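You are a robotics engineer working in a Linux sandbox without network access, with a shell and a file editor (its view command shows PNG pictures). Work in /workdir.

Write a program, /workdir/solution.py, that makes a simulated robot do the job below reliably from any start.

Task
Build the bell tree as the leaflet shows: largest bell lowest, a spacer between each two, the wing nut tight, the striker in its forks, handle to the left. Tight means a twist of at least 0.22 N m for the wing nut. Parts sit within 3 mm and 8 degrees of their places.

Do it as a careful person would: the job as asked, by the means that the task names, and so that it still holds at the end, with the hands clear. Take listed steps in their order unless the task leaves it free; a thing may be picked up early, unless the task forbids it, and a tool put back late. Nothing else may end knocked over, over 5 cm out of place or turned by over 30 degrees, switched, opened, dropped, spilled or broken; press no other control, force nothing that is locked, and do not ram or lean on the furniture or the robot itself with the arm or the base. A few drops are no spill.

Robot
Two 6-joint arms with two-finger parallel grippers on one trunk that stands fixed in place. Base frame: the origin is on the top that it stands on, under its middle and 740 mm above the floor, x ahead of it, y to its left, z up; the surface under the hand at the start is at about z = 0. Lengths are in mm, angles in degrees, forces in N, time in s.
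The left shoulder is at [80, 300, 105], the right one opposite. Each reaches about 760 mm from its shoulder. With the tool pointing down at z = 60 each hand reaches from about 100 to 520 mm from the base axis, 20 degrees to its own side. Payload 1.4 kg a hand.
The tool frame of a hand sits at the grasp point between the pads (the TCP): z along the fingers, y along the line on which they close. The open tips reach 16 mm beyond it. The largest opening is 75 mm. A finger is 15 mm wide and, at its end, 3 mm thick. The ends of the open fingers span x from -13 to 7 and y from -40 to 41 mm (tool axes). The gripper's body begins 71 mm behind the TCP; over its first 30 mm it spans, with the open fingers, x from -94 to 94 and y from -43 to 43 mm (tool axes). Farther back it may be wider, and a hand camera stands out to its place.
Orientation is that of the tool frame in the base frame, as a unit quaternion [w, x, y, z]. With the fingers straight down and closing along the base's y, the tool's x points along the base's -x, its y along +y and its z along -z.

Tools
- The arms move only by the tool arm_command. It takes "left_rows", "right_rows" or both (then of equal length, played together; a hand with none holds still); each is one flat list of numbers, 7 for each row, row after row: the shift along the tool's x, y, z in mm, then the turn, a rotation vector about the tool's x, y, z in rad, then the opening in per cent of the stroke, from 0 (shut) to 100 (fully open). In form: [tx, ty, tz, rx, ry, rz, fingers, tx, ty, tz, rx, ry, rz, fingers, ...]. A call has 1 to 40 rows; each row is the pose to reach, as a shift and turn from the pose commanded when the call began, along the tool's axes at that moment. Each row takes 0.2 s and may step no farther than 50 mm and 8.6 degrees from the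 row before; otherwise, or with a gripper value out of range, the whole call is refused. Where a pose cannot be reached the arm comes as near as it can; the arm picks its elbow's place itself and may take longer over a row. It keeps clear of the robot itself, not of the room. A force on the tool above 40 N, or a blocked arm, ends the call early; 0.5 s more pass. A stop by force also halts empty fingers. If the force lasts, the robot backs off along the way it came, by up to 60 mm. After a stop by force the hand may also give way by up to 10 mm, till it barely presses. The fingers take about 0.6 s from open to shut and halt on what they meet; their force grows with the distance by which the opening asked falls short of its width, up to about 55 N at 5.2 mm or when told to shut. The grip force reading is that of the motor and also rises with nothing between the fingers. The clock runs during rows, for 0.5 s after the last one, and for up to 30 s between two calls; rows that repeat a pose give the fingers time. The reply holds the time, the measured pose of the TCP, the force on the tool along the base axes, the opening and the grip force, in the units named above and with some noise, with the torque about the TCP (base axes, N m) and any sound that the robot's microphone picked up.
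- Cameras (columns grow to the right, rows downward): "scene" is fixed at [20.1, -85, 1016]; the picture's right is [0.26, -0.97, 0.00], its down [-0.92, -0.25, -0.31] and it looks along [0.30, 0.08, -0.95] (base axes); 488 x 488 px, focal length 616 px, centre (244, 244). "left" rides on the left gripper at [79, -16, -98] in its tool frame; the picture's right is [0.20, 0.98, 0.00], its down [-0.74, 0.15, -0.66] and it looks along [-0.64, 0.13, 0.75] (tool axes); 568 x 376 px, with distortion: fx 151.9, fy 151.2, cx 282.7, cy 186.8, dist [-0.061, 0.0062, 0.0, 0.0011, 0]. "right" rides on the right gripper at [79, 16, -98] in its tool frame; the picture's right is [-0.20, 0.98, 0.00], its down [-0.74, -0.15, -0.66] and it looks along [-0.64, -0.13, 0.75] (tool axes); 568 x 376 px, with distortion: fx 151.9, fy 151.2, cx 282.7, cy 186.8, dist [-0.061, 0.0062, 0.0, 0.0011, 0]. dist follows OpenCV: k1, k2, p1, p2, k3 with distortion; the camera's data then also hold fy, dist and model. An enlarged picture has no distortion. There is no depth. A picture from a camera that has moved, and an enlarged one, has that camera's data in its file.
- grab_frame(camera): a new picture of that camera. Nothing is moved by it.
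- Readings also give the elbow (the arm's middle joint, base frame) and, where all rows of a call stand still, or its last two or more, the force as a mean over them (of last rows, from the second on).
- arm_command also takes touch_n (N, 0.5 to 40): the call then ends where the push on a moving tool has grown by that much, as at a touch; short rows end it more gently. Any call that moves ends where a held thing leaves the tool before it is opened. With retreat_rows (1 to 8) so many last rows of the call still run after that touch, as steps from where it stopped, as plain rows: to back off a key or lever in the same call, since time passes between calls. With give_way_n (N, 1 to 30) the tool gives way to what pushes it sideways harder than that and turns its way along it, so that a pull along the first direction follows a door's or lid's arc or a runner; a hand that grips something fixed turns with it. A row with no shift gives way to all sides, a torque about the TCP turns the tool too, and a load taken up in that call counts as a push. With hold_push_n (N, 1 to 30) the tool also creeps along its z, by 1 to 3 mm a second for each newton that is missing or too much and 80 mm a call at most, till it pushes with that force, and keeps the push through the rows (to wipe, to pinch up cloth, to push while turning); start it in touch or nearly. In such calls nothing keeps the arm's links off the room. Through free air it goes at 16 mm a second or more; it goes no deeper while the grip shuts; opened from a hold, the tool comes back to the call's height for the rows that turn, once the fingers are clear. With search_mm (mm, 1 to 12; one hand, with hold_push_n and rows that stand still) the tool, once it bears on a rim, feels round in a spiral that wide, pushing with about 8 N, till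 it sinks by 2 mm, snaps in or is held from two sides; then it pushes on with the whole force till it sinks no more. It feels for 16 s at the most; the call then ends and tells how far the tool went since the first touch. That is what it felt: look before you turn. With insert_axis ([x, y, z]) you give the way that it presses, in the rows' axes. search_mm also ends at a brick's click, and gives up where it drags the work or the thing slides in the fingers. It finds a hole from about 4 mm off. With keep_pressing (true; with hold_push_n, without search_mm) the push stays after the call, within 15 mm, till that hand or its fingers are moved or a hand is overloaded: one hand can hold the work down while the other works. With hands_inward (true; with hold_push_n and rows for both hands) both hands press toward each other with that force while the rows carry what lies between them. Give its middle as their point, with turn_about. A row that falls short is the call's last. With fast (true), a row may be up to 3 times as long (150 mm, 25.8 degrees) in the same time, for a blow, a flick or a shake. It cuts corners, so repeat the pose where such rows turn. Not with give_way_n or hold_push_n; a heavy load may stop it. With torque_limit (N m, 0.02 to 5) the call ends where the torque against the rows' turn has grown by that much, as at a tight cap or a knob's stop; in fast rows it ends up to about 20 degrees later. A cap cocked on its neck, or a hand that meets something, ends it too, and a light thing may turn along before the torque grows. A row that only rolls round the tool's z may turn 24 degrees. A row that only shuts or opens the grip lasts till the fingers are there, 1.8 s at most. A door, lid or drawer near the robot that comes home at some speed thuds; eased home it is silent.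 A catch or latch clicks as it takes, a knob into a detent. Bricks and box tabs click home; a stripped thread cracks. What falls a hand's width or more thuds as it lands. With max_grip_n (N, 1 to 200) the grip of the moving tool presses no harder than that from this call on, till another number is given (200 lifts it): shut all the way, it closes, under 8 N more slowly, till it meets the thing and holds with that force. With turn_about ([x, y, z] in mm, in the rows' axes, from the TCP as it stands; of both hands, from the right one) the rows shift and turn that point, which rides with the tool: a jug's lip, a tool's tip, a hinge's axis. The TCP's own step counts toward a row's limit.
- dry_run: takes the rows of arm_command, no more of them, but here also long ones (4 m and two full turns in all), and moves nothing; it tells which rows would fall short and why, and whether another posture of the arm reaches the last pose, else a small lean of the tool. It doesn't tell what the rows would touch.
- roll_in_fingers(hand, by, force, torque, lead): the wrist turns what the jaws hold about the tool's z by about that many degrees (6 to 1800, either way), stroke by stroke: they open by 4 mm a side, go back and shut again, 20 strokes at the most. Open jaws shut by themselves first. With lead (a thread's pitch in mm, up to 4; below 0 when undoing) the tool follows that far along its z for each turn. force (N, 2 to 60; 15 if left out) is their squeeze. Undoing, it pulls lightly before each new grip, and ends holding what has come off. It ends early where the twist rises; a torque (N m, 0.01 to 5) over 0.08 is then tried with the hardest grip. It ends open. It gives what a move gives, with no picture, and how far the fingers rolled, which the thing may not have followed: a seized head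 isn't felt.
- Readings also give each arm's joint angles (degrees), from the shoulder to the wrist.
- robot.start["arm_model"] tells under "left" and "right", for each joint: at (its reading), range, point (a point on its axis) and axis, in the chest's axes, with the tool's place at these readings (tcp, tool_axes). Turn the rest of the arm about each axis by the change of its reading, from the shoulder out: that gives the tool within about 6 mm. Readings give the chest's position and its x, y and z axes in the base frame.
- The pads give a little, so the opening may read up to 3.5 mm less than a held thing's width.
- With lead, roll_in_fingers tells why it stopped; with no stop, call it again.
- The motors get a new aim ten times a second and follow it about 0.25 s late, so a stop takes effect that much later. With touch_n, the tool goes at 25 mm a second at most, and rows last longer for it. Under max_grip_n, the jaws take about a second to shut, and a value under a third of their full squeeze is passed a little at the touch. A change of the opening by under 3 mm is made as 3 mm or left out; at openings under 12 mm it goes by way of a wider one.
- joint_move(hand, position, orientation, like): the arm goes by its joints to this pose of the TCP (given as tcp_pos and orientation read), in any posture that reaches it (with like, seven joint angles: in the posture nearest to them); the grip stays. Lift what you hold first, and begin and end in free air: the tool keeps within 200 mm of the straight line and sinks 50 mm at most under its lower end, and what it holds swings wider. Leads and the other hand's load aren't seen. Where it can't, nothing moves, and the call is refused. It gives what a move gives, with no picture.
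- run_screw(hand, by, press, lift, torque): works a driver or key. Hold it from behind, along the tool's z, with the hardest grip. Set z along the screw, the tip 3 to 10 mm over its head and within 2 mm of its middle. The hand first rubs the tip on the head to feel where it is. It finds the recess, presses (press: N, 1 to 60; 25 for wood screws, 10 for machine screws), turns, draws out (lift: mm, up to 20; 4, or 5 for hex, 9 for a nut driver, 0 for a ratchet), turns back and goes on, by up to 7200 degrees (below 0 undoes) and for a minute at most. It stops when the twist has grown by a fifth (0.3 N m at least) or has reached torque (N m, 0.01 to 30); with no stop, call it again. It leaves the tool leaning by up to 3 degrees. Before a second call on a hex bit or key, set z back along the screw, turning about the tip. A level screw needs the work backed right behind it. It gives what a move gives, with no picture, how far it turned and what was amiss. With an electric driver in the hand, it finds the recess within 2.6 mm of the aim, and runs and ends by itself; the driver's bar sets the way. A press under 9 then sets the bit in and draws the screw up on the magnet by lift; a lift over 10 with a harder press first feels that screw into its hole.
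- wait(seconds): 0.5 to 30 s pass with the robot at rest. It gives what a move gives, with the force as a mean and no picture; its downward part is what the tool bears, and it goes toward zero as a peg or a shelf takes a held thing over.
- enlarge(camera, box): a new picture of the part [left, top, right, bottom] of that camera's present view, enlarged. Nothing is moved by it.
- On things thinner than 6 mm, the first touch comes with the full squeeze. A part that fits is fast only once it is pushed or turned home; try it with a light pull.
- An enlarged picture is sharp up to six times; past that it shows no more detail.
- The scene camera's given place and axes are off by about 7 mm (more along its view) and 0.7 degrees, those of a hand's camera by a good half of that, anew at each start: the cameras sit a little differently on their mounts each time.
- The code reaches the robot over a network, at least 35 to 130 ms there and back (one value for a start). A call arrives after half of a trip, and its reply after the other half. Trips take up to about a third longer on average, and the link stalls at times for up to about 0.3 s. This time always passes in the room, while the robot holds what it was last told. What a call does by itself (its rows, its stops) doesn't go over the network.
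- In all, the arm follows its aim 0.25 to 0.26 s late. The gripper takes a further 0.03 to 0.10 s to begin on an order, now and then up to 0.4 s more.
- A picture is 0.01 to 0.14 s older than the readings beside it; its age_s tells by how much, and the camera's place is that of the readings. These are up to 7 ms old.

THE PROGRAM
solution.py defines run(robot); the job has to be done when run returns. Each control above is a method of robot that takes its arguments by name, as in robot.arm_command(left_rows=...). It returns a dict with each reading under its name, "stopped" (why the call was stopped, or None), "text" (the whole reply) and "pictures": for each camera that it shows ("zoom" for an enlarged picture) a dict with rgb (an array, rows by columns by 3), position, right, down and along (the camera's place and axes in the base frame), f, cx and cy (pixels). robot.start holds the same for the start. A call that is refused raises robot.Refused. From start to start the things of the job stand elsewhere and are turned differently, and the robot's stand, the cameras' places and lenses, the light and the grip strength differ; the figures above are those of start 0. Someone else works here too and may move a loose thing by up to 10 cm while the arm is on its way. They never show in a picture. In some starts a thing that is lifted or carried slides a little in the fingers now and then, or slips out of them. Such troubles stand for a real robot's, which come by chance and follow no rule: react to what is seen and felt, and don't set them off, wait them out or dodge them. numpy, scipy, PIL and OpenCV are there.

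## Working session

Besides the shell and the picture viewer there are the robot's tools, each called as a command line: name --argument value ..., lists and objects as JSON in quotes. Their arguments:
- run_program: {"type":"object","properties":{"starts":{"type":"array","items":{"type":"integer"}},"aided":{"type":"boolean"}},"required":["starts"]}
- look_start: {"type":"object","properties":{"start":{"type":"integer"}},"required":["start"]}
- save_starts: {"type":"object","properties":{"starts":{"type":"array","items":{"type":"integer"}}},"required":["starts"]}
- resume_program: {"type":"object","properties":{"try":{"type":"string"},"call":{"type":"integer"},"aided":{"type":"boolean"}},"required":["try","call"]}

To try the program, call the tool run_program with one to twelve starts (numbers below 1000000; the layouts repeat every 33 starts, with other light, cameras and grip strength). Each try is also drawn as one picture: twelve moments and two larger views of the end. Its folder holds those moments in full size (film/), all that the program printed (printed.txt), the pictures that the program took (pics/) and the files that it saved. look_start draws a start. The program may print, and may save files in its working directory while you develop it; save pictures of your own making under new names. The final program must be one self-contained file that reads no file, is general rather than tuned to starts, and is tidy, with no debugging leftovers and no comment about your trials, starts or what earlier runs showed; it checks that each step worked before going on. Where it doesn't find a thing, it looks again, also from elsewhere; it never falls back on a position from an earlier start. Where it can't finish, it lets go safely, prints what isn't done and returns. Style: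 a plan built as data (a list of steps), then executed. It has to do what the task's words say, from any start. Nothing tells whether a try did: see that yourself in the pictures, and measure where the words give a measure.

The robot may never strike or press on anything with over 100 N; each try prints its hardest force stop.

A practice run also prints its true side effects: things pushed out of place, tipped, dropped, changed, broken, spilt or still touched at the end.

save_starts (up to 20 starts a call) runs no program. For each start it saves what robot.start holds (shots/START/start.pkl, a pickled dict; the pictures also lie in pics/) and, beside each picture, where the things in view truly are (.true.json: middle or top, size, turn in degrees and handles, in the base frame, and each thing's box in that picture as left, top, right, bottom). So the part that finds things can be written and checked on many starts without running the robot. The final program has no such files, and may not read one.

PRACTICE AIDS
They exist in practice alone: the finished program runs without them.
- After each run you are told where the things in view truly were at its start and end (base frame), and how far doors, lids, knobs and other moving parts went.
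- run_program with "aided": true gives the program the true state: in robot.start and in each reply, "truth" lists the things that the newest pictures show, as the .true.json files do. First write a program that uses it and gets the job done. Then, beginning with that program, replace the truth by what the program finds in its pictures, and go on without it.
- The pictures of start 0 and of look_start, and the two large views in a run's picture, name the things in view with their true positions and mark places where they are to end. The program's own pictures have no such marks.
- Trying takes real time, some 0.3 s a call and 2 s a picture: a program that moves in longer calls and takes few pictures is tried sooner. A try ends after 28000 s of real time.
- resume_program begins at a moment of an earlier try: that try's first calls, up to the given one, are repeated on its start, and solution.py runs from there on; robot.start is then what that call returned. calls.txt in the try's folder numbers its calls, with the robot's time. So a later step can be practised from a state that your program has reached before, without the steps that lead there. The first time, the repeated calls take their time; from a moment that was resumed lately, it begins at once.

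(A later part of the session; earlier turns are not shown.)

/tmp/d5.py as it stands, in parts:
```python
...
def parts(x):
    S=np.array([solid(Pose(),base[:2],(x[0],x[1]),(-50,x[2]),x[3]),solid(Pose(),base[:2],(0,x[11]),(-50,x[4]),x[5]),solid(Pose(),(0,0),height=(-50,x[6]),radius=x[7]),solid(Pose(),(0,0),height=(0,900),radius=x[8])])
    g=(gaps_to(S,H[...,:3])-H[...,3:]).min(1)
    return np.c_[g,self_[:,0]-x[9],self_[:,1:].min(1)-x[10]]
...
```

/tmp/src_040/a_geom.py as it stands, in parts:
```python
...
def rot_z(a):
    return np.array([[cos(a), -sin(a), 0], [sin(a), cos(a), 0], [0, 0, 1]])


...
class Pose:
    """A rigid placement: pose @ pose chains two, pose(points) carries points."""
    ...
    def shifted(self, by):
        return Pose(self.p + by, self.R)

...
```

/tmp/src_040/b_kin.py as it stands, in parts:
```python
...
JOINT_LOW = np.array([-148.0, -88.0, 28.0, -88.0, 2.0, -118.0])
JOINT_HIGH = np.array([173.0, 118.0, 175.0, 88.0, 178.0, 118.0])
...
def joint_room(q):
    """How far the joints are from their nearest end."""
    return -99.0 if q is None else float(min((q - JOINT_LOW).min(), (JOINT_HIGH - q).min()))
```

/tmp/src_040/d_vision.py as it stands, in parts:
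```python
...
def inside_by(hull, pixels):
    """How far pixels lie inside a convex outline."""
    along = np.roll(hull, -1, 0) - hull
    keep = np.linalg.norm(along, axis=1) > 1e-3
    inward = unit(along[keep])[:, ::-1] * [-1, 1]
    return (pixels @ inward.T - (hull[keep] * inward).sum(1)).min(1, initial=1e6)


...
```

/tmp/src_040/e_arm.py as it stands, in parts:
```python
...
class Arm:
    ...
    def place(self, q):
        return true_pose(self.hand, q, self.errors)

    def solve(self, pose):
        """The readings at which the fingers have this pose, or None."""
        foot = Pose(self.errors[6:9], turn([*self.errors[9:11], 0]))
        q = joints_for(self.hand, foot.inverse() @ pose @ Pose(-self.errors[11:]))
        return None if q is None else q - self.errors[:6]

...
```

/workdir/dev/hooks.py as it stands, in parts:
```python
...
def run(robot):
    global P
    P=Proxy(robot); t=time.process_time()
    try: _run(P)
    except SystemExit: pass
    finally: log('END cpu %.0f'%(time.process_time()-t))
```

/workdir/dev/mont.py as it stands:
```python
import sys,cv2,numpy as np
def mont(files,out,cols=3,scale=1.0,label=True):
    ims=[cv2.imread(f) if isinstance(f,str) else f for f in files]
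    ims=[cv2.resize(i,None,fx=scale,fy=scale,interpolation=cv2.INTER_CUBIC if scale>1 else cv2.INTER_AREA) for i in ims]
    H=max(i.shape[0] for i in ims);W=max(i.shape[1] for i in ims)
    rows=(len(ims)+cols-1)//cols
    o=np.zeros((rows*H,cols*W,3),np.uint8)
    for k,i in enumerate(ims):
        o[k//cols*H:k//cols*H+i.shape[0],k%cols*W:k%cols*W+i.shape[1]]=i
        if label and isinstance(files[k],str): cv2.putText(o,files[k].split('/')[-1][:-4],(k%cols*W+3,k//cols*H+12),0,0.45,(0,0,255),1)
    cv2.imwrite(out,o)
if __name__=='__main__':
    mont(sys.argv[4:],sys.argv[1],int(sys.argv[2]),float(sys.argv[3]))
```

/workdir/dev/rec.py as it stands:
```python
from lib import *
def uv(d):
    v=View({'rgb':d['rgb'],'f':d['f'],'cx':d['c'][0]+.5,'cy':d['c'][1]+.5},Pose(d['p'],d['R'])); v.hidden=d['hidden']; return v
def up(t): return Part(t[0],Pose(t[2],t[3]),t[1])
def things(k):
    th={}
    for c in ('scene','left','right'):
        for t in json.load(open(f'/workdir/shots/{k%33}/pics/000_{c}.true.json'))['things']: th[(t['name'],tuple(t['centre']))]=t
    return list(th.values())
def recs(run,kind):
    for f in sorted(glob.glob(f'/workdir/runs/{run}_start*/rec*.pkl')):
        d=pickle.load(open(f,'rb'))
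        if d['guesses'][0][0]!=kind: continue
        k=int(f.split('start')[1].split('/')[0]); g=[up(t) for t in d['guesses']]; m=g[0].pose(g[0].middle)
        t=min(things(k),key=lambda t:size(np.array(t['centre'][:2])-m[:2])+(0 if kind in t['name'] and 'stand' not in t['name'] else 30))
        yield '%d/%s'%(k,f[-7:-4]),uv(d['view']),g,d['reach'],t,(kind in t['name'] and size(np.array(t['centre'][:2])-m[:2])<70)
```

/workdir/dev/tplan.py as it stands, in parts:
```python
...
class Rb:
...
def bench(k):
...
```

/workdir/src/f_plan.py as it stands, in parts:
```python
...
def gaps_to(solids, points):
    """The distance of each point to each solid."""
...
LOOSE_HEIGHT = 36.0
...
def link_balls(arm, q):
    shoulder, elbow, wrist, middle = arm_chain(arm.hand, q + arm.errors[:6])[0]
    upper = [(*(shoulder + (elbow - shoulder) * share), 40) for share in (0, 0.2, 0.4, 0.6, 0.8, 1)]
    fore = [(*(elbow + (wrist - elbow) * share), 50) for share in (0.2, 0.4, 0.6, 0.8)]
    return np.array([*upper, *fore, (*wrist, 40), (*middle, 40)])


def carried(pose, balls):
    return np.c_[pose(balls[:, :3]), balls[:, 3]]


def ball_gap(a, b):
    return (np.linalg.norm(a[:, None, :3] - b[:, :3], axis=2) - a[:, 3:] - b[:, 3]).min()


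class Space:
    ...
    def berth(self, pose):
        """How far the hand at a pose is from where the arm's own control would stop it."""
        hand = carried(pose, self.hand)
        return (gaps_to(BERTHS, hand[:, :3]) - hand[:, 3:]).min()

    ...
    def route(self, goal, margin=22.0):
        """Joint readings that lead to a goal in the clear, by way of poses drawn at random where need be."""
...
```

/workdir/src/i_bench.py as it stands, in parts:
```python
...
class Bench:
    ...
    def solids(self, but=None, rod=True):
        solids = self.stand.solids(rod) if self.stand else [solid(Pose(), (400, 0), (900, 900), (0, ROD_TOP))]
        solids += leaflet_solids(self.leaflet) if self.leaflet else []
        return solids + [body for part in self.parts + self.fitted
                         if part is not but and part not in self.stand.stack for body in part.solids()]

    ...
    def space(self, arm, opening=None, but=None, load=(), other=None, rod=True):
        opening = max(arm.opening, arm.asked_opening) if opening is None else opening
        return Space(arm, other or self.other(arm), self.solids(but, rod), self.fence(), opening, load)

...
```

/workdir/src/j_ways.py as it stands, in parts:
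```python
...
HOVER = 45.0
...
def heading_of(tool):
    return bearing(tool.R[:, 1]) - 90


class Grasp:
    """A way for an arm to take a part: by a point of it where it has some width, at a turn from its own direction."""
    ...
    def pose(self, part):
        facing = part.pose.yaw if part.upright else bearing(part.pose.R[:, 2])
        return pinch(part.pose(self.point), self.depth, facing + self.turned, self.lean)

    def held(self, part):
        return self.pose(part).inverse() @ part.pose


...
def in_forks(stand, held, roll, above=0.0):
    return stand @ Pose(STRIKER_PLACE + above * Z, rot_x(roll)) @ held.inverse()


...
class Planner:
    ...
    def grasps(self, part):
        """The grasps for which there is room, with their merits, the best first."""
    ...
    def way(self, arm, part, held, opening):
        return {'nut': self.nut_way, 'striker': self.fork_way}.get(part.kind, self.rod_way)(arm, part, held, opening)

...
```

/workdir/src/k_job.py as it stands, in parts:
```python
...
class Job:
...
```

View /workdir/runs/042_start37/film.png

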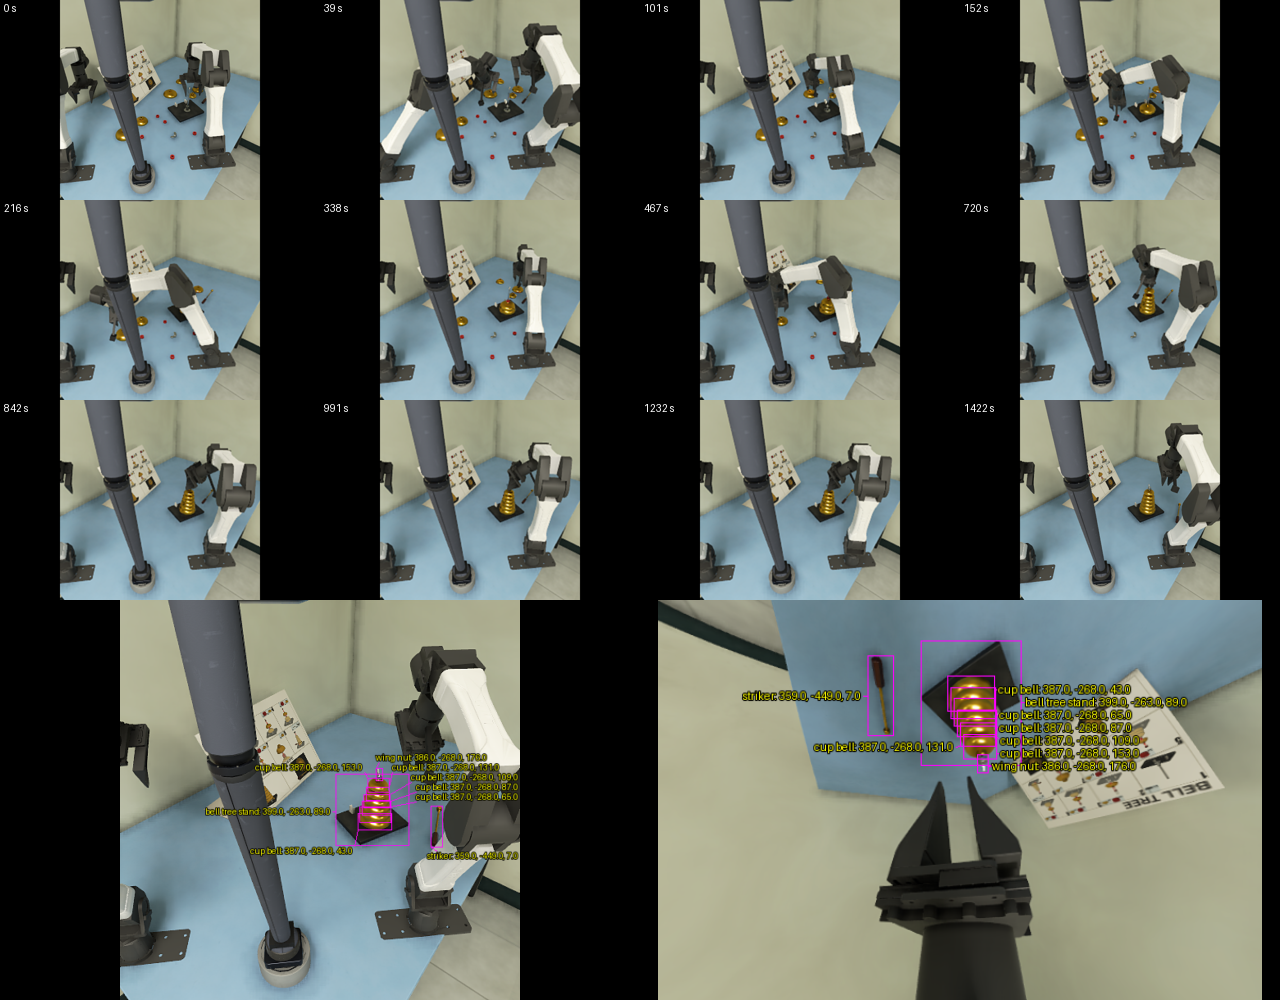

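```bash
cd /workdir && L() { awk -v a=$2 -v b=$3 '$1>=a && $1<=b' runs/$1/log.txt | cut -c1-${4:-165}; }; L 042_start37 1016 1056 | grep -v refit; cat dev/tplan.py; cat dev/why.py; cat dev/lib.py
```

```text
1017 1363s  move z6 off [ 0.3 -0.6 -0.1] 0.1 deg op 24.40 F [-0.3  0.1  0.2]
1019 1366s  move z51 off [ 0.9  1.2 -5.8] 0.8 deg op 4.50 F [ 0.2  0.  -3.4]
1020 1366s  sight_held -> True 0.97/110 0.98/112 0.97/101 
1020 1366s > recover
1024 1373s > recover
1028 1379s > recover
1032 1386s > recover
1036 1393s > recover
1040 1399s > recover
1044 1406s GAVE UP the right arm finds no clear way
1044 1406s STEP 
1044 1406s > put_down right
1050 1414s  move z14 off [-0.4  0.  -1.3] 0.4 deg op 4.50 F [ 2.4 -0.9 -0.2]
1051 1415s  move z-4 off [-0.8  0.7  9.7] 0.2 deg op 4.50 seat [-156.    95.3   12.3] F [ 0.7 -1.6  8.8]
1054 1419s  move z47 off [-0.7 -0.  -6.6] 1.0 deg op 23.70 F [-0.4  0.8 -2.1]
1055 1419s   inspect -> striker<[ 360.9 -450.3   10.7] y-27 t1> 0.98/131 
1055 1419s  confirm right striker<[ 360.9 -450.3   10.7] y-27 t1> -> True  
1055 1419s STEP 
1056 1422s END cpu 196
import sys; sys.path.insert(0,'/workdir/dev')
from rec import *
import time
class Rb:
    def __init__(s,k): s.start=pickle.load(open(f'/workdir/shots/{k}/start.pkl','rb'))
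def bench(k):
    b=Bench(Rb(k))
    for a in b.arms: a.calibrated=True; a.q=a.solve(parking(a))
    for t in things(k):
        P=Pose(t['centre'][:2]+[0],rot_z(t['yaw']))
        if t['name']=='leaflet': b.leaflet=P@Pose([0,-96.5,0]); b.posts+=list(b.leaflet(block((-210, 210), [-20], [0]))); continue
        if 'stand' in t['name']: b.stand=Stand(P); b.posts+=list(P(STAND_MARKS[:4])); continue
        kind=t['name'].split()[-1]; p=Part(kind,P,int(t['size'][0]) if kind=='bell' else 0)
        p=p.resting(P.p,P.R@rot_x(90) if kind=='nut' and t['tilt']>45 else P.R); b.parts.append(p)
        b.posts += [p.pose(end) for end in (p.points.min(0), p.points.max(0))]
    b.table=block((0,450),(0,560),[0]); return b
Arm.refuses=lambda s,p: False
if __name__=='__main__':
  for k in map(int,sys.argv[1:]):
    b=bench(k); pl=Planner(b); out=[]; t0=time.process_time()
    order=[x for w in BELL_WIDTHS for x in (('bell',w),('spacer',0))][:-1]+[('nut',0),('striker',0)]
    for kind,w in order:
        c=[p for p in b.parts if (p.kind,p.width)==(kind,w)]; s=kind[:3] if not w else str(w)
        if not c:
            if kind in('bell','spacer'): p=Part(kind,Pose(),w); b.stand.stack.append(p); b.fitted.append(p)
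            out.append(s+'?'); continue
        known={}; g=None
        for p in c:
            m,g=pl.direct(p,known)
            if g: break
        if not g:
            p=c[0]; g,way=pl.detour(p,known)
            if g: s+='[%s%d>%d,%d]'%(g.arm.hand[0],g.lean,*way[1].pose.p[:2]); p.pose=way[1].pose
            elif kind=='bell':
                d=pl.sweep_way(p)
                if d: s+='[sweep %s %s]'%(d[2].round(),d[1].R[2].round(2)); p.pose=p.pose.shifted(.85*d[2])
            m,g=pl.direct(p,known)
            if not g and kind=='bell':
                g,way=pl.detour(p,known)
                if g: s+='[%s%d>%d,%d]'%(g.arm.hand[0],g.lean,*way[1].pose.p[:2]); p.pose=way[1].pose; m,g=pl.direct(p,known)
        if g:
            w_=pl.way(g.arm,p,g.held(p),g.opening)[1]
            s+=':%s%d'%(g.arm.hand[0],g.lean)+(('d%d'%w_[1] if w_[1]>2 else '') if kind in('bell','spacer') else 'a%d'%(w_[0]-w_[1]) if kind=='nut' else 'x%dr%d'%(g.point[0],w_))
        else: s+=':FAIL'
        b.parts.remove(p); b.fitted.append(p)
        if kind in('bell','spacer'): b.stand.stack.append(p)
        if kind=='nut':
            p.pose=b.stand.pose@Pose(ROD+Z*166); t=pl.turning_way(p); s+=' turn:%s%d/%d'%(t[0].hand[0],t[1],t[3]-t[2]) if t else ' turn:FAIL'
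        out.append(s)
    print(k,' '.join(out),'%.0fs'%(time.process_time()-t0),flush=True)
import sys; sys.path.insert(0,'/workdir/dev')
from tplan import *
def why(sp,pose):
    q=sp.arm.solve(pose)
    if joint_room(q)<5: return (-99+(joint_room(q)+99)/100,'joint',None if q is None else np.round(q))
    links, hand = link_balls(sp.arm, q), carried(sp.arm.place(q), sp.hand)
    balls = np.vstack([hand, links[3:]]); low=hand[2 * len(FINGER_BALLS):]; outer = np.vstack([hand, links[-2:]])
    g=gaps_to(sp.solids, balls[:, :3]) - balls[:, 3:]; i,j=np.unravel_index(g.argmin(),g.shape)
    s=np.linalg.norm(hand[:,None,:3]-links[:5,:3],axis=2)-hand[:,3:]-links[:5,3]
    r=min((g.min(),'solid',(int(i),np.round(sp.solids[j,:3]))),(ball_gap(balls, sp.other),'other',None),(s.min(),'self',divmod(int(s.argmin()),5)),((low[:, 2] - low[:, 3]).min(),'floor',None),((inside_by(sp.fence, outer[:, :2]) - outer[:, 3]).min(),'fence',None),key=lambda t:t[0])
    return (round(float(r[0]),1),)+r[1:]
import glob,sys,pickle,json
sys.path.insert(0,'/workdir/dev')
for _f in sorted(glob.glob('/workdir/src/*.py')): exec(compile(open(_f).read(),_f,'exec'))
from mont import mont
np.set_printoptions(precision=2,suppress=True,linewidth=170)
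def draw(view,pieces,pose,s=2,im=None,col=(0,0,255),crop=False):
    if im is None:
        im=view.rgb[:,:,::-1].copy(); im[view.hidden>0]=im[view.hidden>0]*0.8+[50,0,50]
        im=cv2.resize(im.clip(0,255).astype(np.uint8),None,fx=s,fy=s,interpolation=cv2.INTER_CUBIC)
    allp=[]
    for piece,P,u,n in trace(view,pieces,pose):
        off,st=edge_offsets(view,piece.edge,u,n,2); allp.append(u)
        for a,o,t in zip(u,off,st): cv2.circle(im,tuple(int(v) for v in (a+.5)*s),1,(0,255,0) if t>.03 and abs(o)<1.2 else col,-1)
    if crop and allp:
        u=np.vstack(allp)*s; a=np.maximum(u.min(0)-20,0).astype(int); b=(u.max(0)+20).astype(int); im=im[a[1]:b[1],a[0]:b[0]]
    return im
```

```bash
cd /workdir && cat > dev/snap.py <<'E'
import sys; sys.path.insert(0,'/workdir/dev')
from why import *
import lib
class Un(pickle.Unpickler):
    def persistent_load(s,i): return None if i=='P' else getattr(lib,i)
def load(run,call):
    words,n,job=Un(open('/workdir/runs/%s/snap%04d.pkl'%(run,call),'rb')).load()
    fresh=Job(Rb(int(run.split('start')[1])%33))
    for old,new in ((job,fresh),(job.bench,fresh.bench),(job.planner,fresh.planner),*zip(job.bench.arms,fresh.bench.arms)):
        for key,v in vars(new).items(): vars(old).setdefault(key,v)
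    return job
def whyq(sp,q,floor=LOOSE_HEIGHT):
    links, hand = link_balls(sp.arm, q), carried(sp.arm.place(q), sp.hand)
    balls = np.vstack([hand, links[3:]]); outer = np.vstack([hand, links[-2:]])
    g=gaps_to(sp.solids, balls[:, :3]) - balls[:, 3:]; i,j=np.unravel_index(g.argmin(),g.shape)
    s=np.linalg.norm(hand[:,None,:3]-links[:5,:3],axis=2)-hand[:,3:]-links[:5,3]
    r=min((g.min(),'solid',(int(i),np.round(sp.solids[j,:3]))),(ball_gap(balls, sp.other),'other',None),(s.min(),'self',divmod(int(s.argmin()),5)),((balls[:, 2] - balls[:, 3]).min()-floor,'floor',None),((inside_by(sp.fence, outer[:, :2]) - outer[:, 3]).min(),'fence',None),(sp.berth(sp.arm.place(q))+12,'berth',None),key=lambda t:t[0])
    return (round(float(r[0]),1),)+r[1:]+(round(joint_room(q),1),)
E
cat > /tmp/a.py <<'E'
import sys; sys.path.insert(0,'/workdir/dev')
from snap import *
job=load('042_start37',988); b=job.bench; pl=job.planner; arm=b.arms[1]
p=b.parts[0]; p.pose=Pose([365.5,-452.5,9],rot_z(-26))
g=Grasp(arm,62*X,5.5,5,0,5)
arm.q=arm.solve(g.pose(p).shifted(40*Z)); arm.part,arm.held,arm.grasp=p,g.held(p),g; b.parts.remove(p); arm.opening=4.5; arm.asked_opening=0
m,roll=pl.way(arm,p,arm.held,g.opening); print(m,roll)
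goal=in_forks(b.stand.pose,arm.held,roll,HOVER); q=arm.solve(goal); print(arm.q,q,goal.p,heading_of(goal))
sp=b.space(arm,load=carried(arm.held,p.balls()))
for s in np.linspace(0,1,11): print(whyq(sp,arm.q+(q-arm.q)*s))
print(sp.fence)
t=time.time(); print(sp.route(q),time.time()-t)
for h in (45,70,100,130,160,200): 
    qq=arm.solve(in_forks(b.stand.pose,arm.held,roll,h)); print(h,qq,qq is not None and whyq(sp,qq))
print(JOINT_LOW,JOINT_HIGH)
E
python3 /tmp/a.py; cat src/b_kin.py
```

```text
2.0396886179429927 0
[-26.59  36.76  70.68  69.04  88.33  -1.55] [ 19.3   25.77  81.02  74.86  83.38 -94.04] [ 430.19 -196.     87.86] -247.64153807391136
(4.0, 'floor', None, 19.0)
(7.2, 'floor', None, 18.4)
(10.3, 'floor', None, 17.8)
(13.4, 'floor', None, 17.2)
(16.3, 'floor', None, 16.6)
(5.6, 'solid', (25, array([ 389., -268.,  145.])), 16.0)
(-13.8, 'solid', (25, array([ 388., -269.,  178.])), 15.5)
(-15.3, 'solid', (25, array([ 388., -269.,  178.])), 14.9)
(-10.1, 'solid', (25, array([ 388., -269.,  178.])), 14.3)
(-0.4, 'solid', (25, array([ 388., -269.,  178.])), 13.7)
(18.4, 'solid', (25, array([ 388., -269.,  178.])), 13.1)
[[ 898.71 -265.48]
 [ 889.57 -219.56]
 [ 849.59 -129.43]
 [ 482.35  378.85]
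 [ 443.42  404.87]
 [ 397.5   414.  ]
 [  60.    420.  ]
 [  14.08  410.87]
 [ -24.85  384.85]
 [ -50.87  345.92]
 [ -60.    300.  ]
 [ -60.   -300.  ]
 [ -50.87 -345.92]
 [ -24.85 -384.85]
 [  14.08 -410.87]
 [ 314.8  -601.49]
 [ 674.59 -729.43]
 [ 799.59 -729.43]
 [ 824.59 -704.43]
 [ 849.59 -654.43]]
[array([ -0.58,  31.58,  52.99,  72.8 ,  80.94, -27.48]), array([ 12.28,  38.  ,  59.25,  82.3 ,  83.24, -78.26]), array([ 21.92,  29.18,  67.69,  81.14,  81.44, -82.14]), array([ 19.3 ,  25.77,  81.02,  74.86,  83.38, -94.04])] 1.6857097148895264
45 [ 19.3   25.77  81.02  74.86  83.38 -94.04] (18.4, 'solid', (25, array([ 388., -269.,  178.])), 13.1)
70 [ 19.29  25.81  75.29  80.56  83.38 -94.05] (20.8, 'solid', (25, array([ 388., -269.,  178.])), 7.4)
100 [ 19.28  26.73  67.07  87.86  83.38 -94.06] (29.6, 'solid', (55, array([ 389., -268.,  122.])), 0.1)
130 [ 19.27  28.94  56.7   96.02  83.38 -94.07] (35.5, 'solid', (55, array([ 389., -268.,  145.])), -8.0)
160 [ 19.26  33.47  42.04 106.15  83.38 -94.08] (50.3, 'solid', (53, array([ 388., -269.,  178.])), -18.1)
200 None False
[-148.  -88.   28.  -88.    2. -118.] [173. 118. 175.  88. 178. 118.]
# ---------------------------------------------------------------- the arms' kinematics

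SIDE = {'left': 1.0, 'right': -1.0}
JOINT_LOW = np.array([-148.0, -88.0, 28.0, -88.0, 2.0, -118.0])
JOINT_HIGH = np.array([173.0, 118.0, 175.0, 88.0, 178.0, 118.0])
UPPER_ARM, FOREARM, WRIST_DROP = 264.0, np.array([245.0, 0.0, 60.0]), 74.0
WRIST_IN_TOOL = np.array([-44.0, 0.0, -166.3])
TIP = np.array([0.0, 0.0, 16.0])


def arm_base(hand):
    return np.array([60.0, 300.0 * SIDE[hand], 105.0])


def arm_chain(hand, q):
    """The shoulder, the elbow, the wrist's first joint and the wrist's middle, and the tool's pose."""
    s = SIDE[hand]
    R = rot_z(-s * q[0])
    points = [arm_base(hand) + R @ (20 * X)]
    for angle, link in ((q[1], UPPER_ARM * Z), (q[2] - 90, FOREARM), (q[3] - 90, -WRIST_DROP * Z)):
        R = R @ rot_y(angle)
        points.append(points[-1] + R @ link)
    R = R @ rot_x(s * (q[4] - 90)) @ rot_z(s * q[5]) @ DOWN
    return points, Pose(points[-1] - R @ WRIST_IN_TOOL, R)


def tool_pose(hand, q):
    return arm_chain(hand, q)[1]


def joints_for(hand, pose):
    """The joint angles that give a tool pose, or None where it lies too far off."""
    s = SIDE[hand]
    wrist = pose(WRIST_IN_TOOL) - arm_base(hand)
    heading = bearing(wrist)
    M = rot_z(-heading) @ pose.R @ DOWN
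    pitch, roll = bearing([M[2, 2], M[0, 2]]), bearing([M[1, 1], M[1, 0]])
    sideways = -np.degrees(np.arcsin(np.clip(M[1, 2], -1, 1)))
    reach = np.array([size(wrist[:2]) - 20 + WRIST_DROP * sin(pitch), wrist[2] + WRIST_DROP * cos(pitch)])
    bend = (UPPER_ARM ** 2 + size(reach) ** 2 - size(FOREARM) ** 2) / (2 * UPPER_ARM * size(reach))
    if abs(bend) > 1:
        return None
    shoulder = 90 - bearing(reach) - np.degrees(np.arccos(bend))
    forearm = bearing(FOREARM[::2]) - bearing(reach - UPPER_ARM * np.array([sin(shoulder), cos(shoulder)]))
    return np.array([-s * heading, shoulder, forearm - shoulder + 90, pitch - forearm + 90, 90 + s * sideways, s * roll])


def joint_room(q):
    """How far the joints are from their nearest end."""
    return -99.0 if q is None else float(min((q - JOINT_LOW).min(), (JOINT_HIGH - q).min()))
```

```bash
cd /workdir && L() { awk -v a=$2 -v b=$3 '$1>=a && $1<=b' runs/$1/log.txt | cut -c1-${4:-165}; }; grep -E "STEP|> take|put_down" runs/042_start53/log.txt | cut -c1-140; ls runs/042_start53; sed -n '535,570p' runs/042_start53/calls.txt | cut -c1-200
```

```text
0 0s STEP raise the hands
8 12s STEP find the stand
14 16s STEP learn where the hands truly are
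40 68s STEP find the parts
63 90s STEP put the 96 mm bell on the rod
63 90s > take 96 mm bell<[401.6 -78.4   1.3] y0 t1> left lean 35 turned 310 at [ 0.   0.  30.5]
101 137s STEP put a spacer on the 96 mm bell
101 137s > take spacer<[212.9 124.9   1.9] y0 t0> left lean 30 turned 0 at [0.  0.  4.5]
143 193s STEP put the 88 mm bell on the rod
143 193s > take 88 mm bell<[386.9 410.7  -0.8] y-0 t1> left lean 30 turned 0 at [ 0.   0.  28.5]
184 240s STEP put a spacer on the 88 mm bell
184 240s > take spacer<[294.4 389.7  -0.9] y0 t0> left lean 35 turned 0 at [0.  0.  4.5]
238 302s STEP put the 80 mm bell on the rod
238 302s > take 80 mm bell<[ 306.7 -194.3    2.5] y0 t1> left lean 35 turned 300 at [ 0.   0.  26.5]
308 384s STEP put a spacer on the 80 mm bell
308 384s > take spacer<[290.4 259.    0.7] y-0 t0> left lean 30 turned 0 at [0.  0.  4.5]
350 433s STEP put the 72 mm bell on the rod
350 433s > take 72 mm bell<[413.9 299.1  -0.5] y-0 t0> left lean 30 turned 0 at [ 0.   0.  24.5]
396 486s STEP put a spacer on the 72 mm bell
402 486s > take spacer<[144.1 287.2   1.4] y-0 t0> left lean -34 turned 40 at [0.  0.  4.5]
415 504s > put_down left
423 519s > take spacer<[389.4 268.4   2.2] y44 t0> left lean 30 turned 220 at [0.  0.  4.5]
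506 613s STEP put the 64 mm bell on the rod
506 613s > take 64 mm bell<[ 486.7 -215.3    1.1] y-0 t0> right lean 40 turned 0 at [ 0.   0.  22.5]
568 681s STEP put a spacer on the 64 mm bell
593 719s STEP 
593 719s STEP 
calls.txt
d0014_001_fit_stand.jpg
d0017_002_find_fingertips.jpg
d0019_003_find_fingertips.jpg
d0020_004_fit_stand.jpg
d0022_005_fit_stand.jpg
d0024_006_fit_stand.jpg
d0026_007_fit_stand.jpg
d0028_008_fit_stand.jpg
d0031_009_find_fingertips.jpg
d0032_010_fit_stand.jpg
d0034_011_fit_stand.jpg
d0036_012_fit_stand.jpg
d0038_013_fit_stand.jpg
d0040_014_fit_stand.jpg
d0044_015_inspect.jpg
d0045_016_inspect.jpg
d0046_017_inspect.jpg
d0047_018_inspect.jpg
d0048_019_inspect.jpg
d0049_020_inspect.jpg
d0050_021_inspect.jpg
d0051_022_inspect.jpg
d0052_023_inspect.jpg
d0059_024_inspect.jpg
d0060_025_inspect.jpg
d0061_026_inspect.jpg
d0062_027_inspect.jpg
d0062_over0.jpg
d0062_over1.jpg
d0067_028_inspect.jpg
d0077_029_sight_held.jpg
d0077_030_sight_held.jpg
d0077_031_sight_held.jpg
d0080_032_sight_held.jpg
d0082_033_sight_near.jpg
d0082_034_sight_near.jpg
d0091_035_sight_near.jpg
d0091_036_sight_near.jpg
d0100_037_sight_near.jpg
d0100_038_sight_near.jpg
d0101_039_sight_fitted.jpg
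d0103_040_inspect.jpg
d0111_041_sight_held.jpg
d0111_042_sight_held.jpg
d0111_043_sight_held.jpg
d0114_044_sight_held.jpg
d0116_045_sight_near.jpg
d0116_046_sight_near.jpg
d0119_047_sight_near.jpg
d0119_048_sight_near.jpg
d0128_049_sight_near.jpg
d0128_050_sight_near.jpg
d0133_051_sight_near.jpg
d0133_052_sight_near.jpg
d0142_053_sight_near.jpg
d0142_054_sight_near.jpg
d0143_055_sight_fitted.jpg
d0146_056_inspect.jpg
d0160_057_sight_held.jpg
d0160_058_sight_held.jpg
d0160_059_sight_held.jpg
d0163_060_sight_held.jpg
d0165_061_sight_near.jpg
d0165_062_sight_near.jpg
d0174_063_sight_near.jpg
d0174_064_sight_near.jpg
d0183_065_sight_near.jpg
d0183_066_sight_near.jpg
d0184_067_sight_fitted.jpg
d0186_068_inspect.jpg
d0196_069_sight_held.jpg
d0196_070_sight_held.jpg
d0196_071_sight_held.jpg
d0198_072_sight_held.jpg
d0200_073_sight_near.jpg
d0200_074_sight_near.jpg
d0209_075_sight_near.jpg
d0209_076_sight_near.jpg
d0219_077_sight_near.jpg
d0219_078_sight_near.jpg
d0228_079_sight_near.jpg
d0228_080_sight_near.jpg
d0237_081_sight_near.jpg
d0237_082_sight_near.jpg
d0238_083_sight_fitted.jpg
d0244_084_inspect.jpg
d0270_085_sight_held.jpg
d0270_086_sight_held.jpg
d0270_087_sight_held.jpg
d0273_088_sight_held.jpg
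d0275_089_sight_near.jpg
d0275_090_sight_near.jpg
d0284_091_sight_near.jpg
d0284_092_sight_near.jpg
d0288_093_sight_near.jpg
d0288_094_sight_near.jpg
d0297_095_sight_near.jpg
d0297_096_sight_near.jpg
d0307_097_sight_near.jpg
d0307_098_sight_near.jpg
d0308_099_sight_fitted.jpg
d0310_100_inspect.jpg
d0324_101_sight_held.jpg
d0324_102_sight_held.jpg
d0324_103_sight_held.jpg
d0326_104_sight_held.jpg
d0328_105_sight_near.jpg
d0328_106_sight_near.jpg
d0333_107_sight_near.jpg
d0333_108_sight_near.jpg
d0341_109_sight_near.jpg
d0341_110_sight_near.jpg
d0349_111_sight_near.jpg
d0349_112_sight_near.jpg
d0350_113_sight_fitted.jpg
d0354_114_inspect.jpg
d0369_115_sight_held.jpg
d0369_116_sight_held.jpg
d0369_117_sight_held.jpg
d0372_118_sight_held.jpg
d0374_119_sight_near.jpg
d0374_120_sight_near.jpg
d0383_121_sight_near.jpg
d0383_122_sight_near.jpg
d0386_123_sight_near.jpg
d0386_124_sight_near.jpg
d0395_125_sight_near.jpg
d0395_126_sight_near.jpg
d0396_127_sight_fitted.jpg
d0407_128_inspect.jpg
d0415_129_sight_held.jpg
d0415_130_sight_held.jpg
d0415_131_sight_held.jpg
d0423_132_inspect.jpg
d0427_133_inspect.jpg
d0439_134_sight_held.jpg
d0439_135_sight_held.jpg
d0439_136_sight_held.jpg
d0444_137_sight_held.jpg
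d0446_138_sight_near.jpg
d0446_139_sight_near.jpg
d0450_140_sight_near.jpg
d0450_141_sight_near.jpg
d0460_142_sight_near.jpg
d0460_143_sight_near.jpg
d0470_144_sight_near.jpg
d0470_145_sight_near.jpg
d0479_146_sight_near.jpg
d0479_147_sight_near.jpg
d0486_148_sight_near.jpg
d0486_149_sight_near.jpg
d0496_150_sight_near.jpg
d0496_151_sight_near.jpg
d0505_152_sight_near.jpg
d0505_153_sight_near.jpg
d0506_154_sight_fitted.jpg
d0510_155_inspect.jpg
d0525_156_sight_held.jpg
d0525_157_sight_held.jpg
d0525_158_sight_held.jpg
d0528_159_sight_held.jpg
d0530_160_sight_near.jpg
d0530_161_sight_near.jpg
d0539_162_sight_near.jpg
d0539_163_sight_near.jpg
d0545_164_sight_near.jpg
d0545_165_sight_near.jpg
d0548_166_sight_near.jpg
d0548_167_sight_near.jpg
d0557_168_sight_near.jpg
d0557_169_sight_near.jpg
d0566_170_sight_near.jpg
d0566_171_sight_near.jpg
d0567_172_fit_stand.jpg
d0568_173_sight_fitted.jpg
far0014.pkl
far0020.pkl
far0022.pkl
far0024.pkl
far0026.pkl
far0028.pkl
far0032.pkl
far0034.pkl
far0036.pkl
far0038.pkl
far0040.pkl
far0567.pkl
film
film.png
log.txt
near0082.pkl
near0091.pkl
near0100.pkl
near0116.pkl
near0119.pkl
near0128.pkl
near0133.pkl
near0142.pkl
near0165.pkl
near0174.pkl
near0183.pkl
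near0200.pkl
near0209.pkl
near0219.pkl
near0228.pkl
near0237.pkl
near0275.pkl
near0284.pkl
near0288.pkl
near0297.pkl
near0307.pkl
near0328.pkl
near0333.pkl
near0341.pkl
near0349.pkl
near0374.pkl
near0383.pkl
near0386.pkl
near0395.pkl
near0446.pkl
near0450.pkl
near0460.pkl
near0470.pkl
near0479.pkl
near0486.pkl
near0496.pkl
near0505.pkl
near0530.pkl
near0539.pkl
near0545.pkl
near0548.pkl
near0557.pkl
near0566.pkl
pics
printed.txt
rec0044.pkl
rec0045.pkl
rec0046.pkl
rec0047.pkl
rec0048.pkl
rec0049.pkl
rec0050.pkl
rec0051.pkl
rec0052.pkl
rec0053.pkl
rec0054.pkl
rec0055.pkl
rec0059.pkl
rec0060.pkl
rec0061.pkl
rec0062.pkl
rec0067.pkl
rec0103.pkl
rec0146.pkl
rec0186.pkl
rec0244.pkl
rec0310.pkl
rec0354.pkl
rec0407.pkl
rec0423.pkl
rec0427.pkl
rec0510.pkl
refit0070.pkl
refit0072.pkl
refit0077.pkl
refit0080.pkl
refit0105.pkl
refit0107.pkl
refit0111.pkl
refit0114.pkl
refit0149.pkl
refit0152.pkl
refit0160.pkl
refit0163.pkl
refit0190.pkl
refit0192.pkl
refit0196.pkl
refit0198.pkl
refit0251.pkl
refit0259.pkl
refit0270.pkl
refit0273.pkl
refit0312.pkl
refit0314.pkl
refit0324.pkl
refit0326.pkl
refit0357.pkl
refit0359.pkl
refit0369.pkl
refit0372.pkl
refit0409.pkl
refit0411.pkl
refit0415.pkl
refit0432.pkl
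refit0434.pkl
refit0439.pkl
refit0444.pkl
refit0512.pkl
refit0514.pkl
refit0525.pkl
refit0528.pkl
snap0000.pkl
snap0008.pkl
snap0014.pkl
snap0040.pkl
snap0063.pkl
snap0101.pkl
snap0143.pkl
snap0184.pkl
snap0238.pkl
snap0308.pkl
snap0350.pkl
snap0396.pkl
snap0506.pkl
snap0568.pkl
snap0593.pkl
solution.py
535 649.7 s arm_command
536 650.7 s arm_command
537 651.8 s arm_command
538 651.9 s enlarge
539 651.9 s enlarge
540 653.8 s arm_command
541 654.7 s arm_command
542 655.7 s arm_command
543 656.7 s arm_command
544 656.8 s enlarge
545 656.9 s enlarge
546 658.9 s arm_command
547 658.9 s enlarge
548 659.0 s enlarge
549 660.9 s arm_command
550 661.9 s arm_command
551 662.9 s arm_command
552 663.8 s arm_command
553 664.8 s arm_command
554 665.8 s arm_command
555 666.8 s arm_command
556 666.9 s enlarge
557 667.0 s enlarge
558 669.4 s arm_command
559 671.0 s arm_command
560 675.0 s arm_command
561 676.6 s arm_command
562 677.9 s arm_command
563 679.3 s arm_command
564 680.8 s arm_command
565 680.9 s enlarge
566 681.0 s enlarge
567 681.9 s enlarge
568 682.4 s enlarge
569 684.5 s wait
570 685.9 s arm_command
```

```bash
cd /workdir && cat > /tmp/a.py <<'E'
import sys; sys.path.insert(0,'/workdir/dev')
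from snap import *
import collections
job=load('042_start53',568); b=job.bench; pl=job.planner
p=[p for p in b.parts if p.kind=='spacer'][0]; print(p.pose.p,[ (str(q),q.pose.p) for q in b.parts]); print(b.arms[0].errors, b.arms[1].errors)
print(len(pl.grasps(p)))
for arm in b.arms:
    res=[]
    for lean in list(range(-60,-20,4))+[-12,0,15,30,45,50,55,60,65,70]:
      for turned in range(0,360,10):
        g=Grasp(arm,4.5*Z,3,19,turned,lean); sp=pl.space(arm,g.opening,but=p); pose=g.pose(p)
        w=min((why(sp,pose.shifted(h*Z)) for h in (0,22,45)),key=lambda t:t[0])
        res.append((w[0],lean,turned,w[1:],round(sp.berth(pose),1),arm.solve(pose)))
    res.sort(key=lambda t:-t[0])
    for r in res[:12]: print(arm.hand,r)
E
python3 /tmp/a.py
```

```text
[109.03 359.88   1.01] [('56 mm bell', array([166.88, -66.57,   1.57])), ('striker', array([ 235.6 , -131.35,   10.34])), ('spacer', array([109.03, 359.88,   1.01])), ('nut', array([319.06, 317.58,  -2.19]))]
[-0.12  0.16  0.02 -0.1   0.35 -0.88  1.66 -1.79 -1.17  0.28 -0.41  1.32 -0.44  0.32] [-0.26 -0.38  0.64 -0.15 -2.1   2.33  3.14 -6.83 -2.49 -0.75 -0.02  1.12 -0.01 -1.35]
0
left (-1.5, 0, 80, ('solid', (43, array([ 60., 300.,  62.]))), np.float64(-31.8), array([-61.98, -32.85, 152.47,  60.74,  89.89,  18.78]))
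left (-5.1, -24, 340, ('self', (19, 0)), np.float64(-20.7), array([ -9.26,  -9.96, 148.61,  62.91, 100.97, -26.41]))
left (-5.1, -12, 80, ('self', (43, 1)), np.float64(-31.1), array([-66.14, -16.73, 147.32,  61.41,  87.08,  14.39]))
left (-6.4, -28, 340, ('self', (43, 1)), np.float64(-20.9), array([ -7.74,  -5.15, 147.49,  63.18, 102.13, -24.24]))
left (-6.4, -12, 90, ('fence', None), np.float64(-32.0), array([-71.15, -17.93, 148.06,  61.56,  86.12,  19.29]))
left (-6.4, -12, 350, ('self', (22, 0)), np.float64(-23.3), array([-21.02, -22.15, 150.58,  62.28,  95.72, -29.72]))
left (-6.9, 0, 90, ('self', (25, 0)), np.float64(-32.0), array([-65.4 , -33.75, 152.83,  61.27,  89.92,  25.36]))
left (-7.7, -36, 330, ('self', (19, 0)), np.float64(-20.4), array([  1.56,   1.82, 147.74,  63.27, 105.73, -23.05]))
left (-7.8, -40, 330, ('self', (19, 0)), np.float64(-20.3), array([  2.23,   6.26, 147.2 ,  63.37, 106.92, -21.38]))
left (-8.5, -32, 340, ('self', (43, 1)), np.float64(-20.0), array([ -6.45,  -0.35, 146.32,  63.56, 103.17, -22.22]))
left (-9.0, -32, 330, ('self', (19, 0)), np.float64(-20.4), array([  0.39,  -2.97, 148.66,  63.1 , 104.64, -25.1 ]))
left (-9.1, -12, 100, ('fence', None), np.float64(-32.2), array([-76.16, -19.49, 148.99,  61.8 ,  85.19,  24.2 ]))
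right (-47.0, 70, 130, ('floor', None), np.float64(-23.0), array([ 75.86,  65.98,  50.98,   4.04,  42.17, -27.59]))
right (-48.5, 65, 130, ('other', None), np.float64(-26.5), array([ 76.57,  68.33,  41.78,  17.12,  45.07, -32.01]))
right (-54.5, 70, 120, ('other', None), np.float64(-31.9), array([ 77.62,  59.83,  64.66,  -9.13,  52.49, -19.6 ]))
right (-55.0, 65, 120, ('other', None), np.float64(-38.1), array([ 78.23,  60.78,  58.11,   2.28,  54.65, -23.  ]))
right (-56.9, 60, 120, ('other', None), np.float64(-41.3), array([ 78.92,  63.25,  49.14,  14.25,  57.11, -25.91]))
right (-61.3, 60, 110, ('other', None), np.float64(-46.2), array([ 80.82,  58.36,  59.58,   4.71,  66.83, -17.96]))
right (-61.9, 70, 110, ('other', None), np.float64(-44.5), array([ 79.82,  56.11,  72.99, -17.12,  63.61, -13.53]))
right (-62.2, 65, 110, ('other', None), np.float64(-46.1), array([ 80.29,  56.62,  67.22,  -6.45,  65.11, -15.88]))
right (-64.2, 65, 100, ('other', None), np.float64(-54.1), array([ 82.68,  54.2 ,  72.52, -11.52,  76.16,  -9.85]))
right (-64.2, 70, 100, ('other', None), np.float64(-51.8), array([ 82.39,  53.86,  78.  , -21.8 ,  75.3 ,  -8.5 ]))
right (-66.9, 60, 100, ('other', None), np.float64(-59.7), array([ 83.  ,  55.67,  65.35,  -0.73,  77.15, -11.06]))
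right (-67.9, 60, 90, ('other', None), np.float64(-69.0), array([85.36, 54.48, 67.9 , -3.13, 87.82, -4.71]))
```

View /workdir/runs/042_start53/film.png

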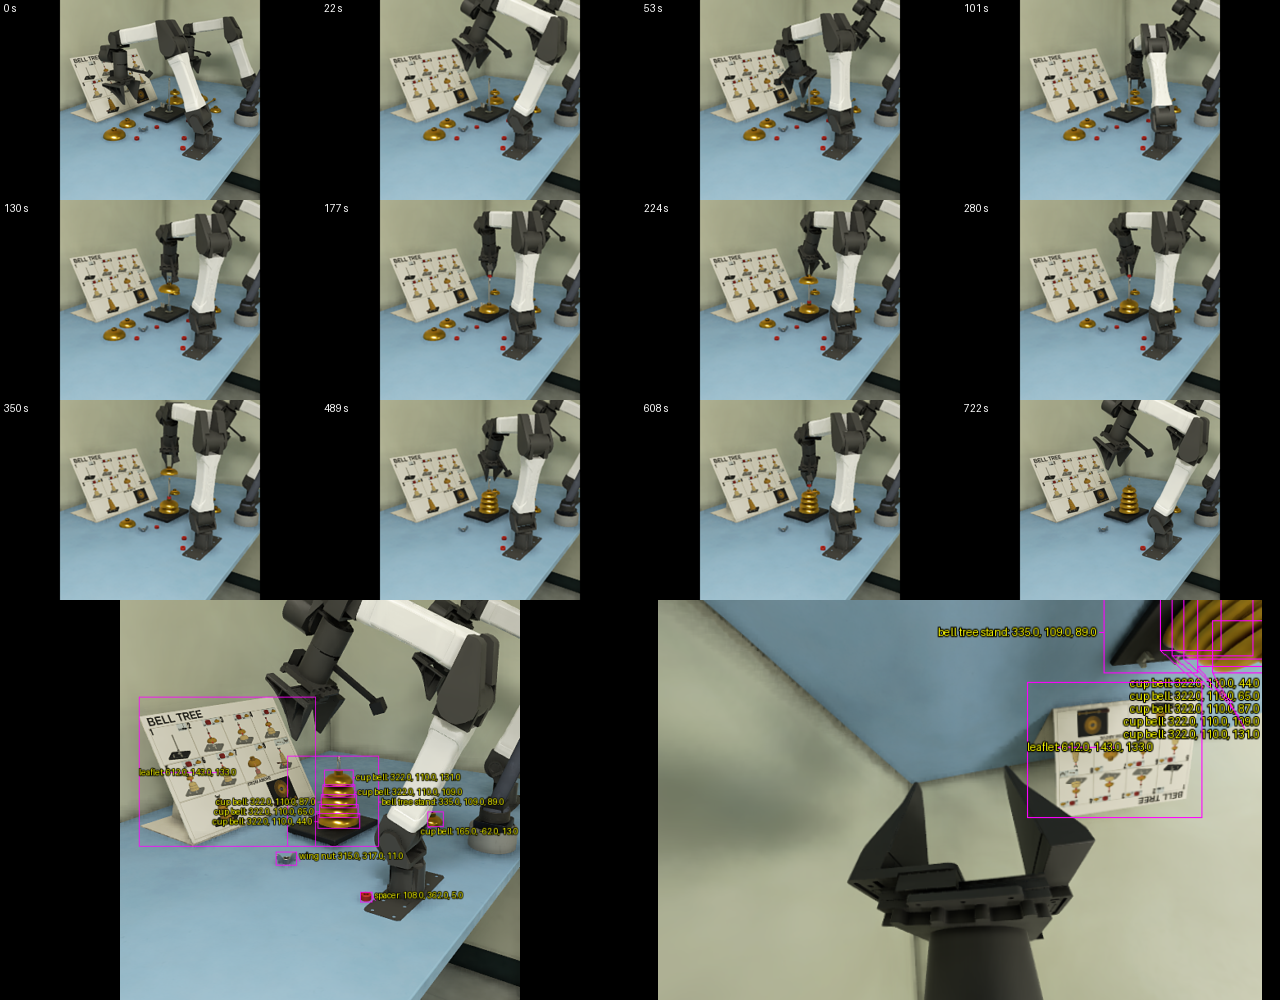

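```bash
cd /workdir && L() { awk -v a=$2 -v b=$3 '$1>=a && $1<=b' runs/$1/log.txt | cut -c1-${4:-200}; }; L 042_start60 529 560 | grep -v refit;  L 042_start59 494 512 | grep -v refit; L 042_start37 497 520 | grep -v refit; ls runs/042_start60/d053[0-9]* runs/042_start60/d14[01]*; ls runs/042_start60/film
```

```text
529 570s sight_fitted -> <[ 405.7 -302.2  125.1] y-142 t1> 0.82/53 
529 570s STEP put the 64 mm bell on the rod
529 570s > sweep 64 mm bell<[ 717.5 -347.5    1.7] y0 t0>
530 577s  STOP stopped in row 18 (right hand): the arm was blocked; the commanded pose is now the measure
530 577s TROUBLE in sweep the right arm was stopped on its way 
530 577s > recover
535 583s > sweep 64 mm bell<[ 717.5 -347.5    1.7] y0 t0>
537 585s   inspect -> None 0.42/40 
537 585s  confirm right 64 mm bell<[ 717.5 -347.5    1.7] y0 t0> -> False  
538 588s > scan right
540 588s  inspect -> 64 mm bell<[ 722.  -346.3    3.1] y0 t1> 0.99/134 
540 588s scan -> view  
540 588s SURVEY 1 missing [] stand <[ 396.9 -292.5    0. ] y-142 t0>
540 588s > sweep 64 mm bell<[ 722.  -346.3    3.1] y0 t1>
545 594s   inspect -> 64 mm bell<[ 725.  -351.     2.2] y0 t1> 1.00/121 
545 594s  confirm right 64 mm bell<[ 725.  -351.     2.2] y0 t1> -> True  
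547 597s  move z43 off [-0.2  0.1  0. ] 0.4 deg op 62.40 F [1.9 0.2 0.7]
548 600s  move z38 off [ 8.6 -6.  -1.7] 2.0 deg op 62.40 F [ 6.2 -1.4  1.5]
549 601s  move z66 off [ -1.2   1.8 -24. ] 1.9 deg op 62.40 F [-0.1  0.4 -1.3]
550 601s   inspect -> 64 mm bell<[ 693.8 -308.1    0.8] y0 t1> 0.98/115 
550 601s  confirm right 64 mm bell<[ 693.8 -308.1    0.8] y0 t1> -> True  
550 601s > take 64 mm bell<[ 693.8 -308.1    0.8] y0 t1> right lean 50 turned 0 at [ 0.   0.  22.5]
554 606s   inspect -> 64 mm bell<[ 699.5 -298.1    4.1] y-0 t1> 0.99/138 
554 606s  confirm right 64 mm bell<[ 699.5 -298.1    4.1] y-0 t1> -> True  
494 571s sight_fitted -> <[ 405.6 -215.1  125.7] y37 t1> 0.89/57 
494 571s STEP put the 64 mm bell on the rod
494 571s > sweep 64 mm bell<[ 763.7 -296.6   -0.1] y0 t0>
498 579s   inspect -> 64 mm bell<[ 763.7 -297.9    3.9] y0 t1> 0.99/117 
498 579s  confirm right 64 mm bell<[ 763.7 -297.9    3.9] y0 t1> -> True  
500 582s  move z51 off [0.2 1.1 1.3] 0.5 deg op 62.40 F [ 1.4 -0.9  0.4]
501 585s  move z46 off [ 3.8 -5.4  4.2] 2.3 deg op 62.00 F [ 5.  -1.4  1.5]
502 586s  move z74 off [ -0.2   0.7 -15.8] 0.9 deg op 62.40 F [ 0.1 -0.3 -1.7]
503 586s   inspect -> 64 mm bell<[ 731.9 -259.4    6. ] y0 t1> 0.98/95 
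503 586s  confirm right 64 mm bell<[ 731.9 -259.4    6. ] y0 t1> -> True  
503 586s > take 64 mm bell<[ 731.9 -259.4    6. ] y0 t1> right lean 55 turned 0 at [ 0.   0.  22.5]
506 591s   inspect -> 64 mm bell<[ 731.5 -259.1    3.4] y0 t1> 0.99/166 
506 591s  confirm right 64 mm bell<[ 731.5 -259.1    3.4] y0 t1> -> True  
508 593s  move z50 off [0.4 0.9 0. ] 0.2 deg op 38.30 F [-5.2 -1.2 -0.1]
511 596s  move z33 off [-1.2 -0.6 -1.9] 0.2 deg op 38.30 F [-3.9 -0.7  0. ]
497 553s sight_fitted -> <[ 389.6 -267.2  125.8] y112 t0> 0.69/43 
497 553s STEP put the 64 mm bell on the rod
497 553s > sweep 64 mm bell<[ 744.8 -301.5   -0.9] y-0 t0>
499 560s   inspect -> None 0.45/49 
499 560s  confirm right 64 mm bell<[ 744.8 -301.5   -0.9] y-0 t0> -> False  
500 563s > scan right
502 563s  inspect -> 64 mm bell<[ 747.1 -297.5    5.5] y0 t1> 1.00/114 
502 563s scan -> view  
502 563s SURVEY 1 missing [] stand <[ 401.4 -262.     0. ] y112 t0>
502 563s > sweep 64 mm bell<[ 747.1 -297.5    5.5] y0 t1>
507 571s   inspect -> 64 mm bell<[ 744.2 -301.7    5.1] y0 t1> 1.00/120 
507 571s  confirm right 64 mm bell<[ 744.2 -301.7    5.1] y0 t1> -> True  
508 572s  move z52 off [-0.3  0.8  0.4] 0.3 deg op 61.60 F [1.2 0.1 1.6]
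509 576s  move z47 off [ 5.  -9.7  3.7] 2.4 deg op 61.50 F [ 4.2 -0.9  1.1]
510 577s  move z75 off [  0.9   3.2 -16. ] 1.0 deg op 61.60 F [ 0.3 -1.1 -1.7]
511 577s   inspect -> 64 mm bell<[ 708.  -266.3    5.6] y0 t1> 1.00/99 
511 577s  confirm right 64 mm bell<[ 708.  -266.3    5.6] y0 t1> -> True  
511 577s > take 64 mm bell<[ 708.  -266.3    5.6] y0 t1> right lean 50 turned 0 at [ 0.   0.  22.5]
513 580s   inspect -> 64 mm bell<[ 707.9 -266.3    4.2] y0 t1> 0.99/160 
513 580s  confirm right 64 mm bell<[ 707.9 -266.3    4.2] y0 t1> -> True  
514 582s  move z50 off [-0.9 -0.9  0.6] 0.3 deg op 37.60 F [ 4.4 -0.9  0.9]
517 584s  move z34 off [ 1.6 -0.7  0.5] 0.4 deg op 37.60 F [ 1.4 -0.2  1.2]
520 586s  move z28 off [ 0.  -0.8  0.2] 0.2 deg op 37.60 F [ 0.  -0.8  1.1]
runs/042_start60/d0537_161_inspect.jpg
runs/042_start60/d1404_387_sight_held.jpg
runs/042_start60/d1406_388_sight_near.jpg
runs/042_start60/d1406_389_sight_near.jpg
runs/042_start60/d1419_390_sight_near.jpg
runs/042_start60/d1419_391_sight_near.jpg
00_0s.png
01_56s.png
02_105s.png
03_170s.png
04_262s.png
05_404s.png
06_617s.png
07_767s.png
08_945s.png
09_1165s.png
10_1439s.png
11_1764s.png
```

```bash
cd /workdir && python3 dev/mont.py /tmp/m.png 3 0.75 runs/042_start60/d0537_161_inspect.jpg runs/042_start37/d0499*inspect.jpg runs/042_start37/d0507*inspect.jpg runs/042_start60/d1404_387_sight_held.jpg runs/042_start60/d1406_388_sight_near.jpg runs/042_start60/d1406_389_sight_near.jpg
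```

```text
(no output)
```

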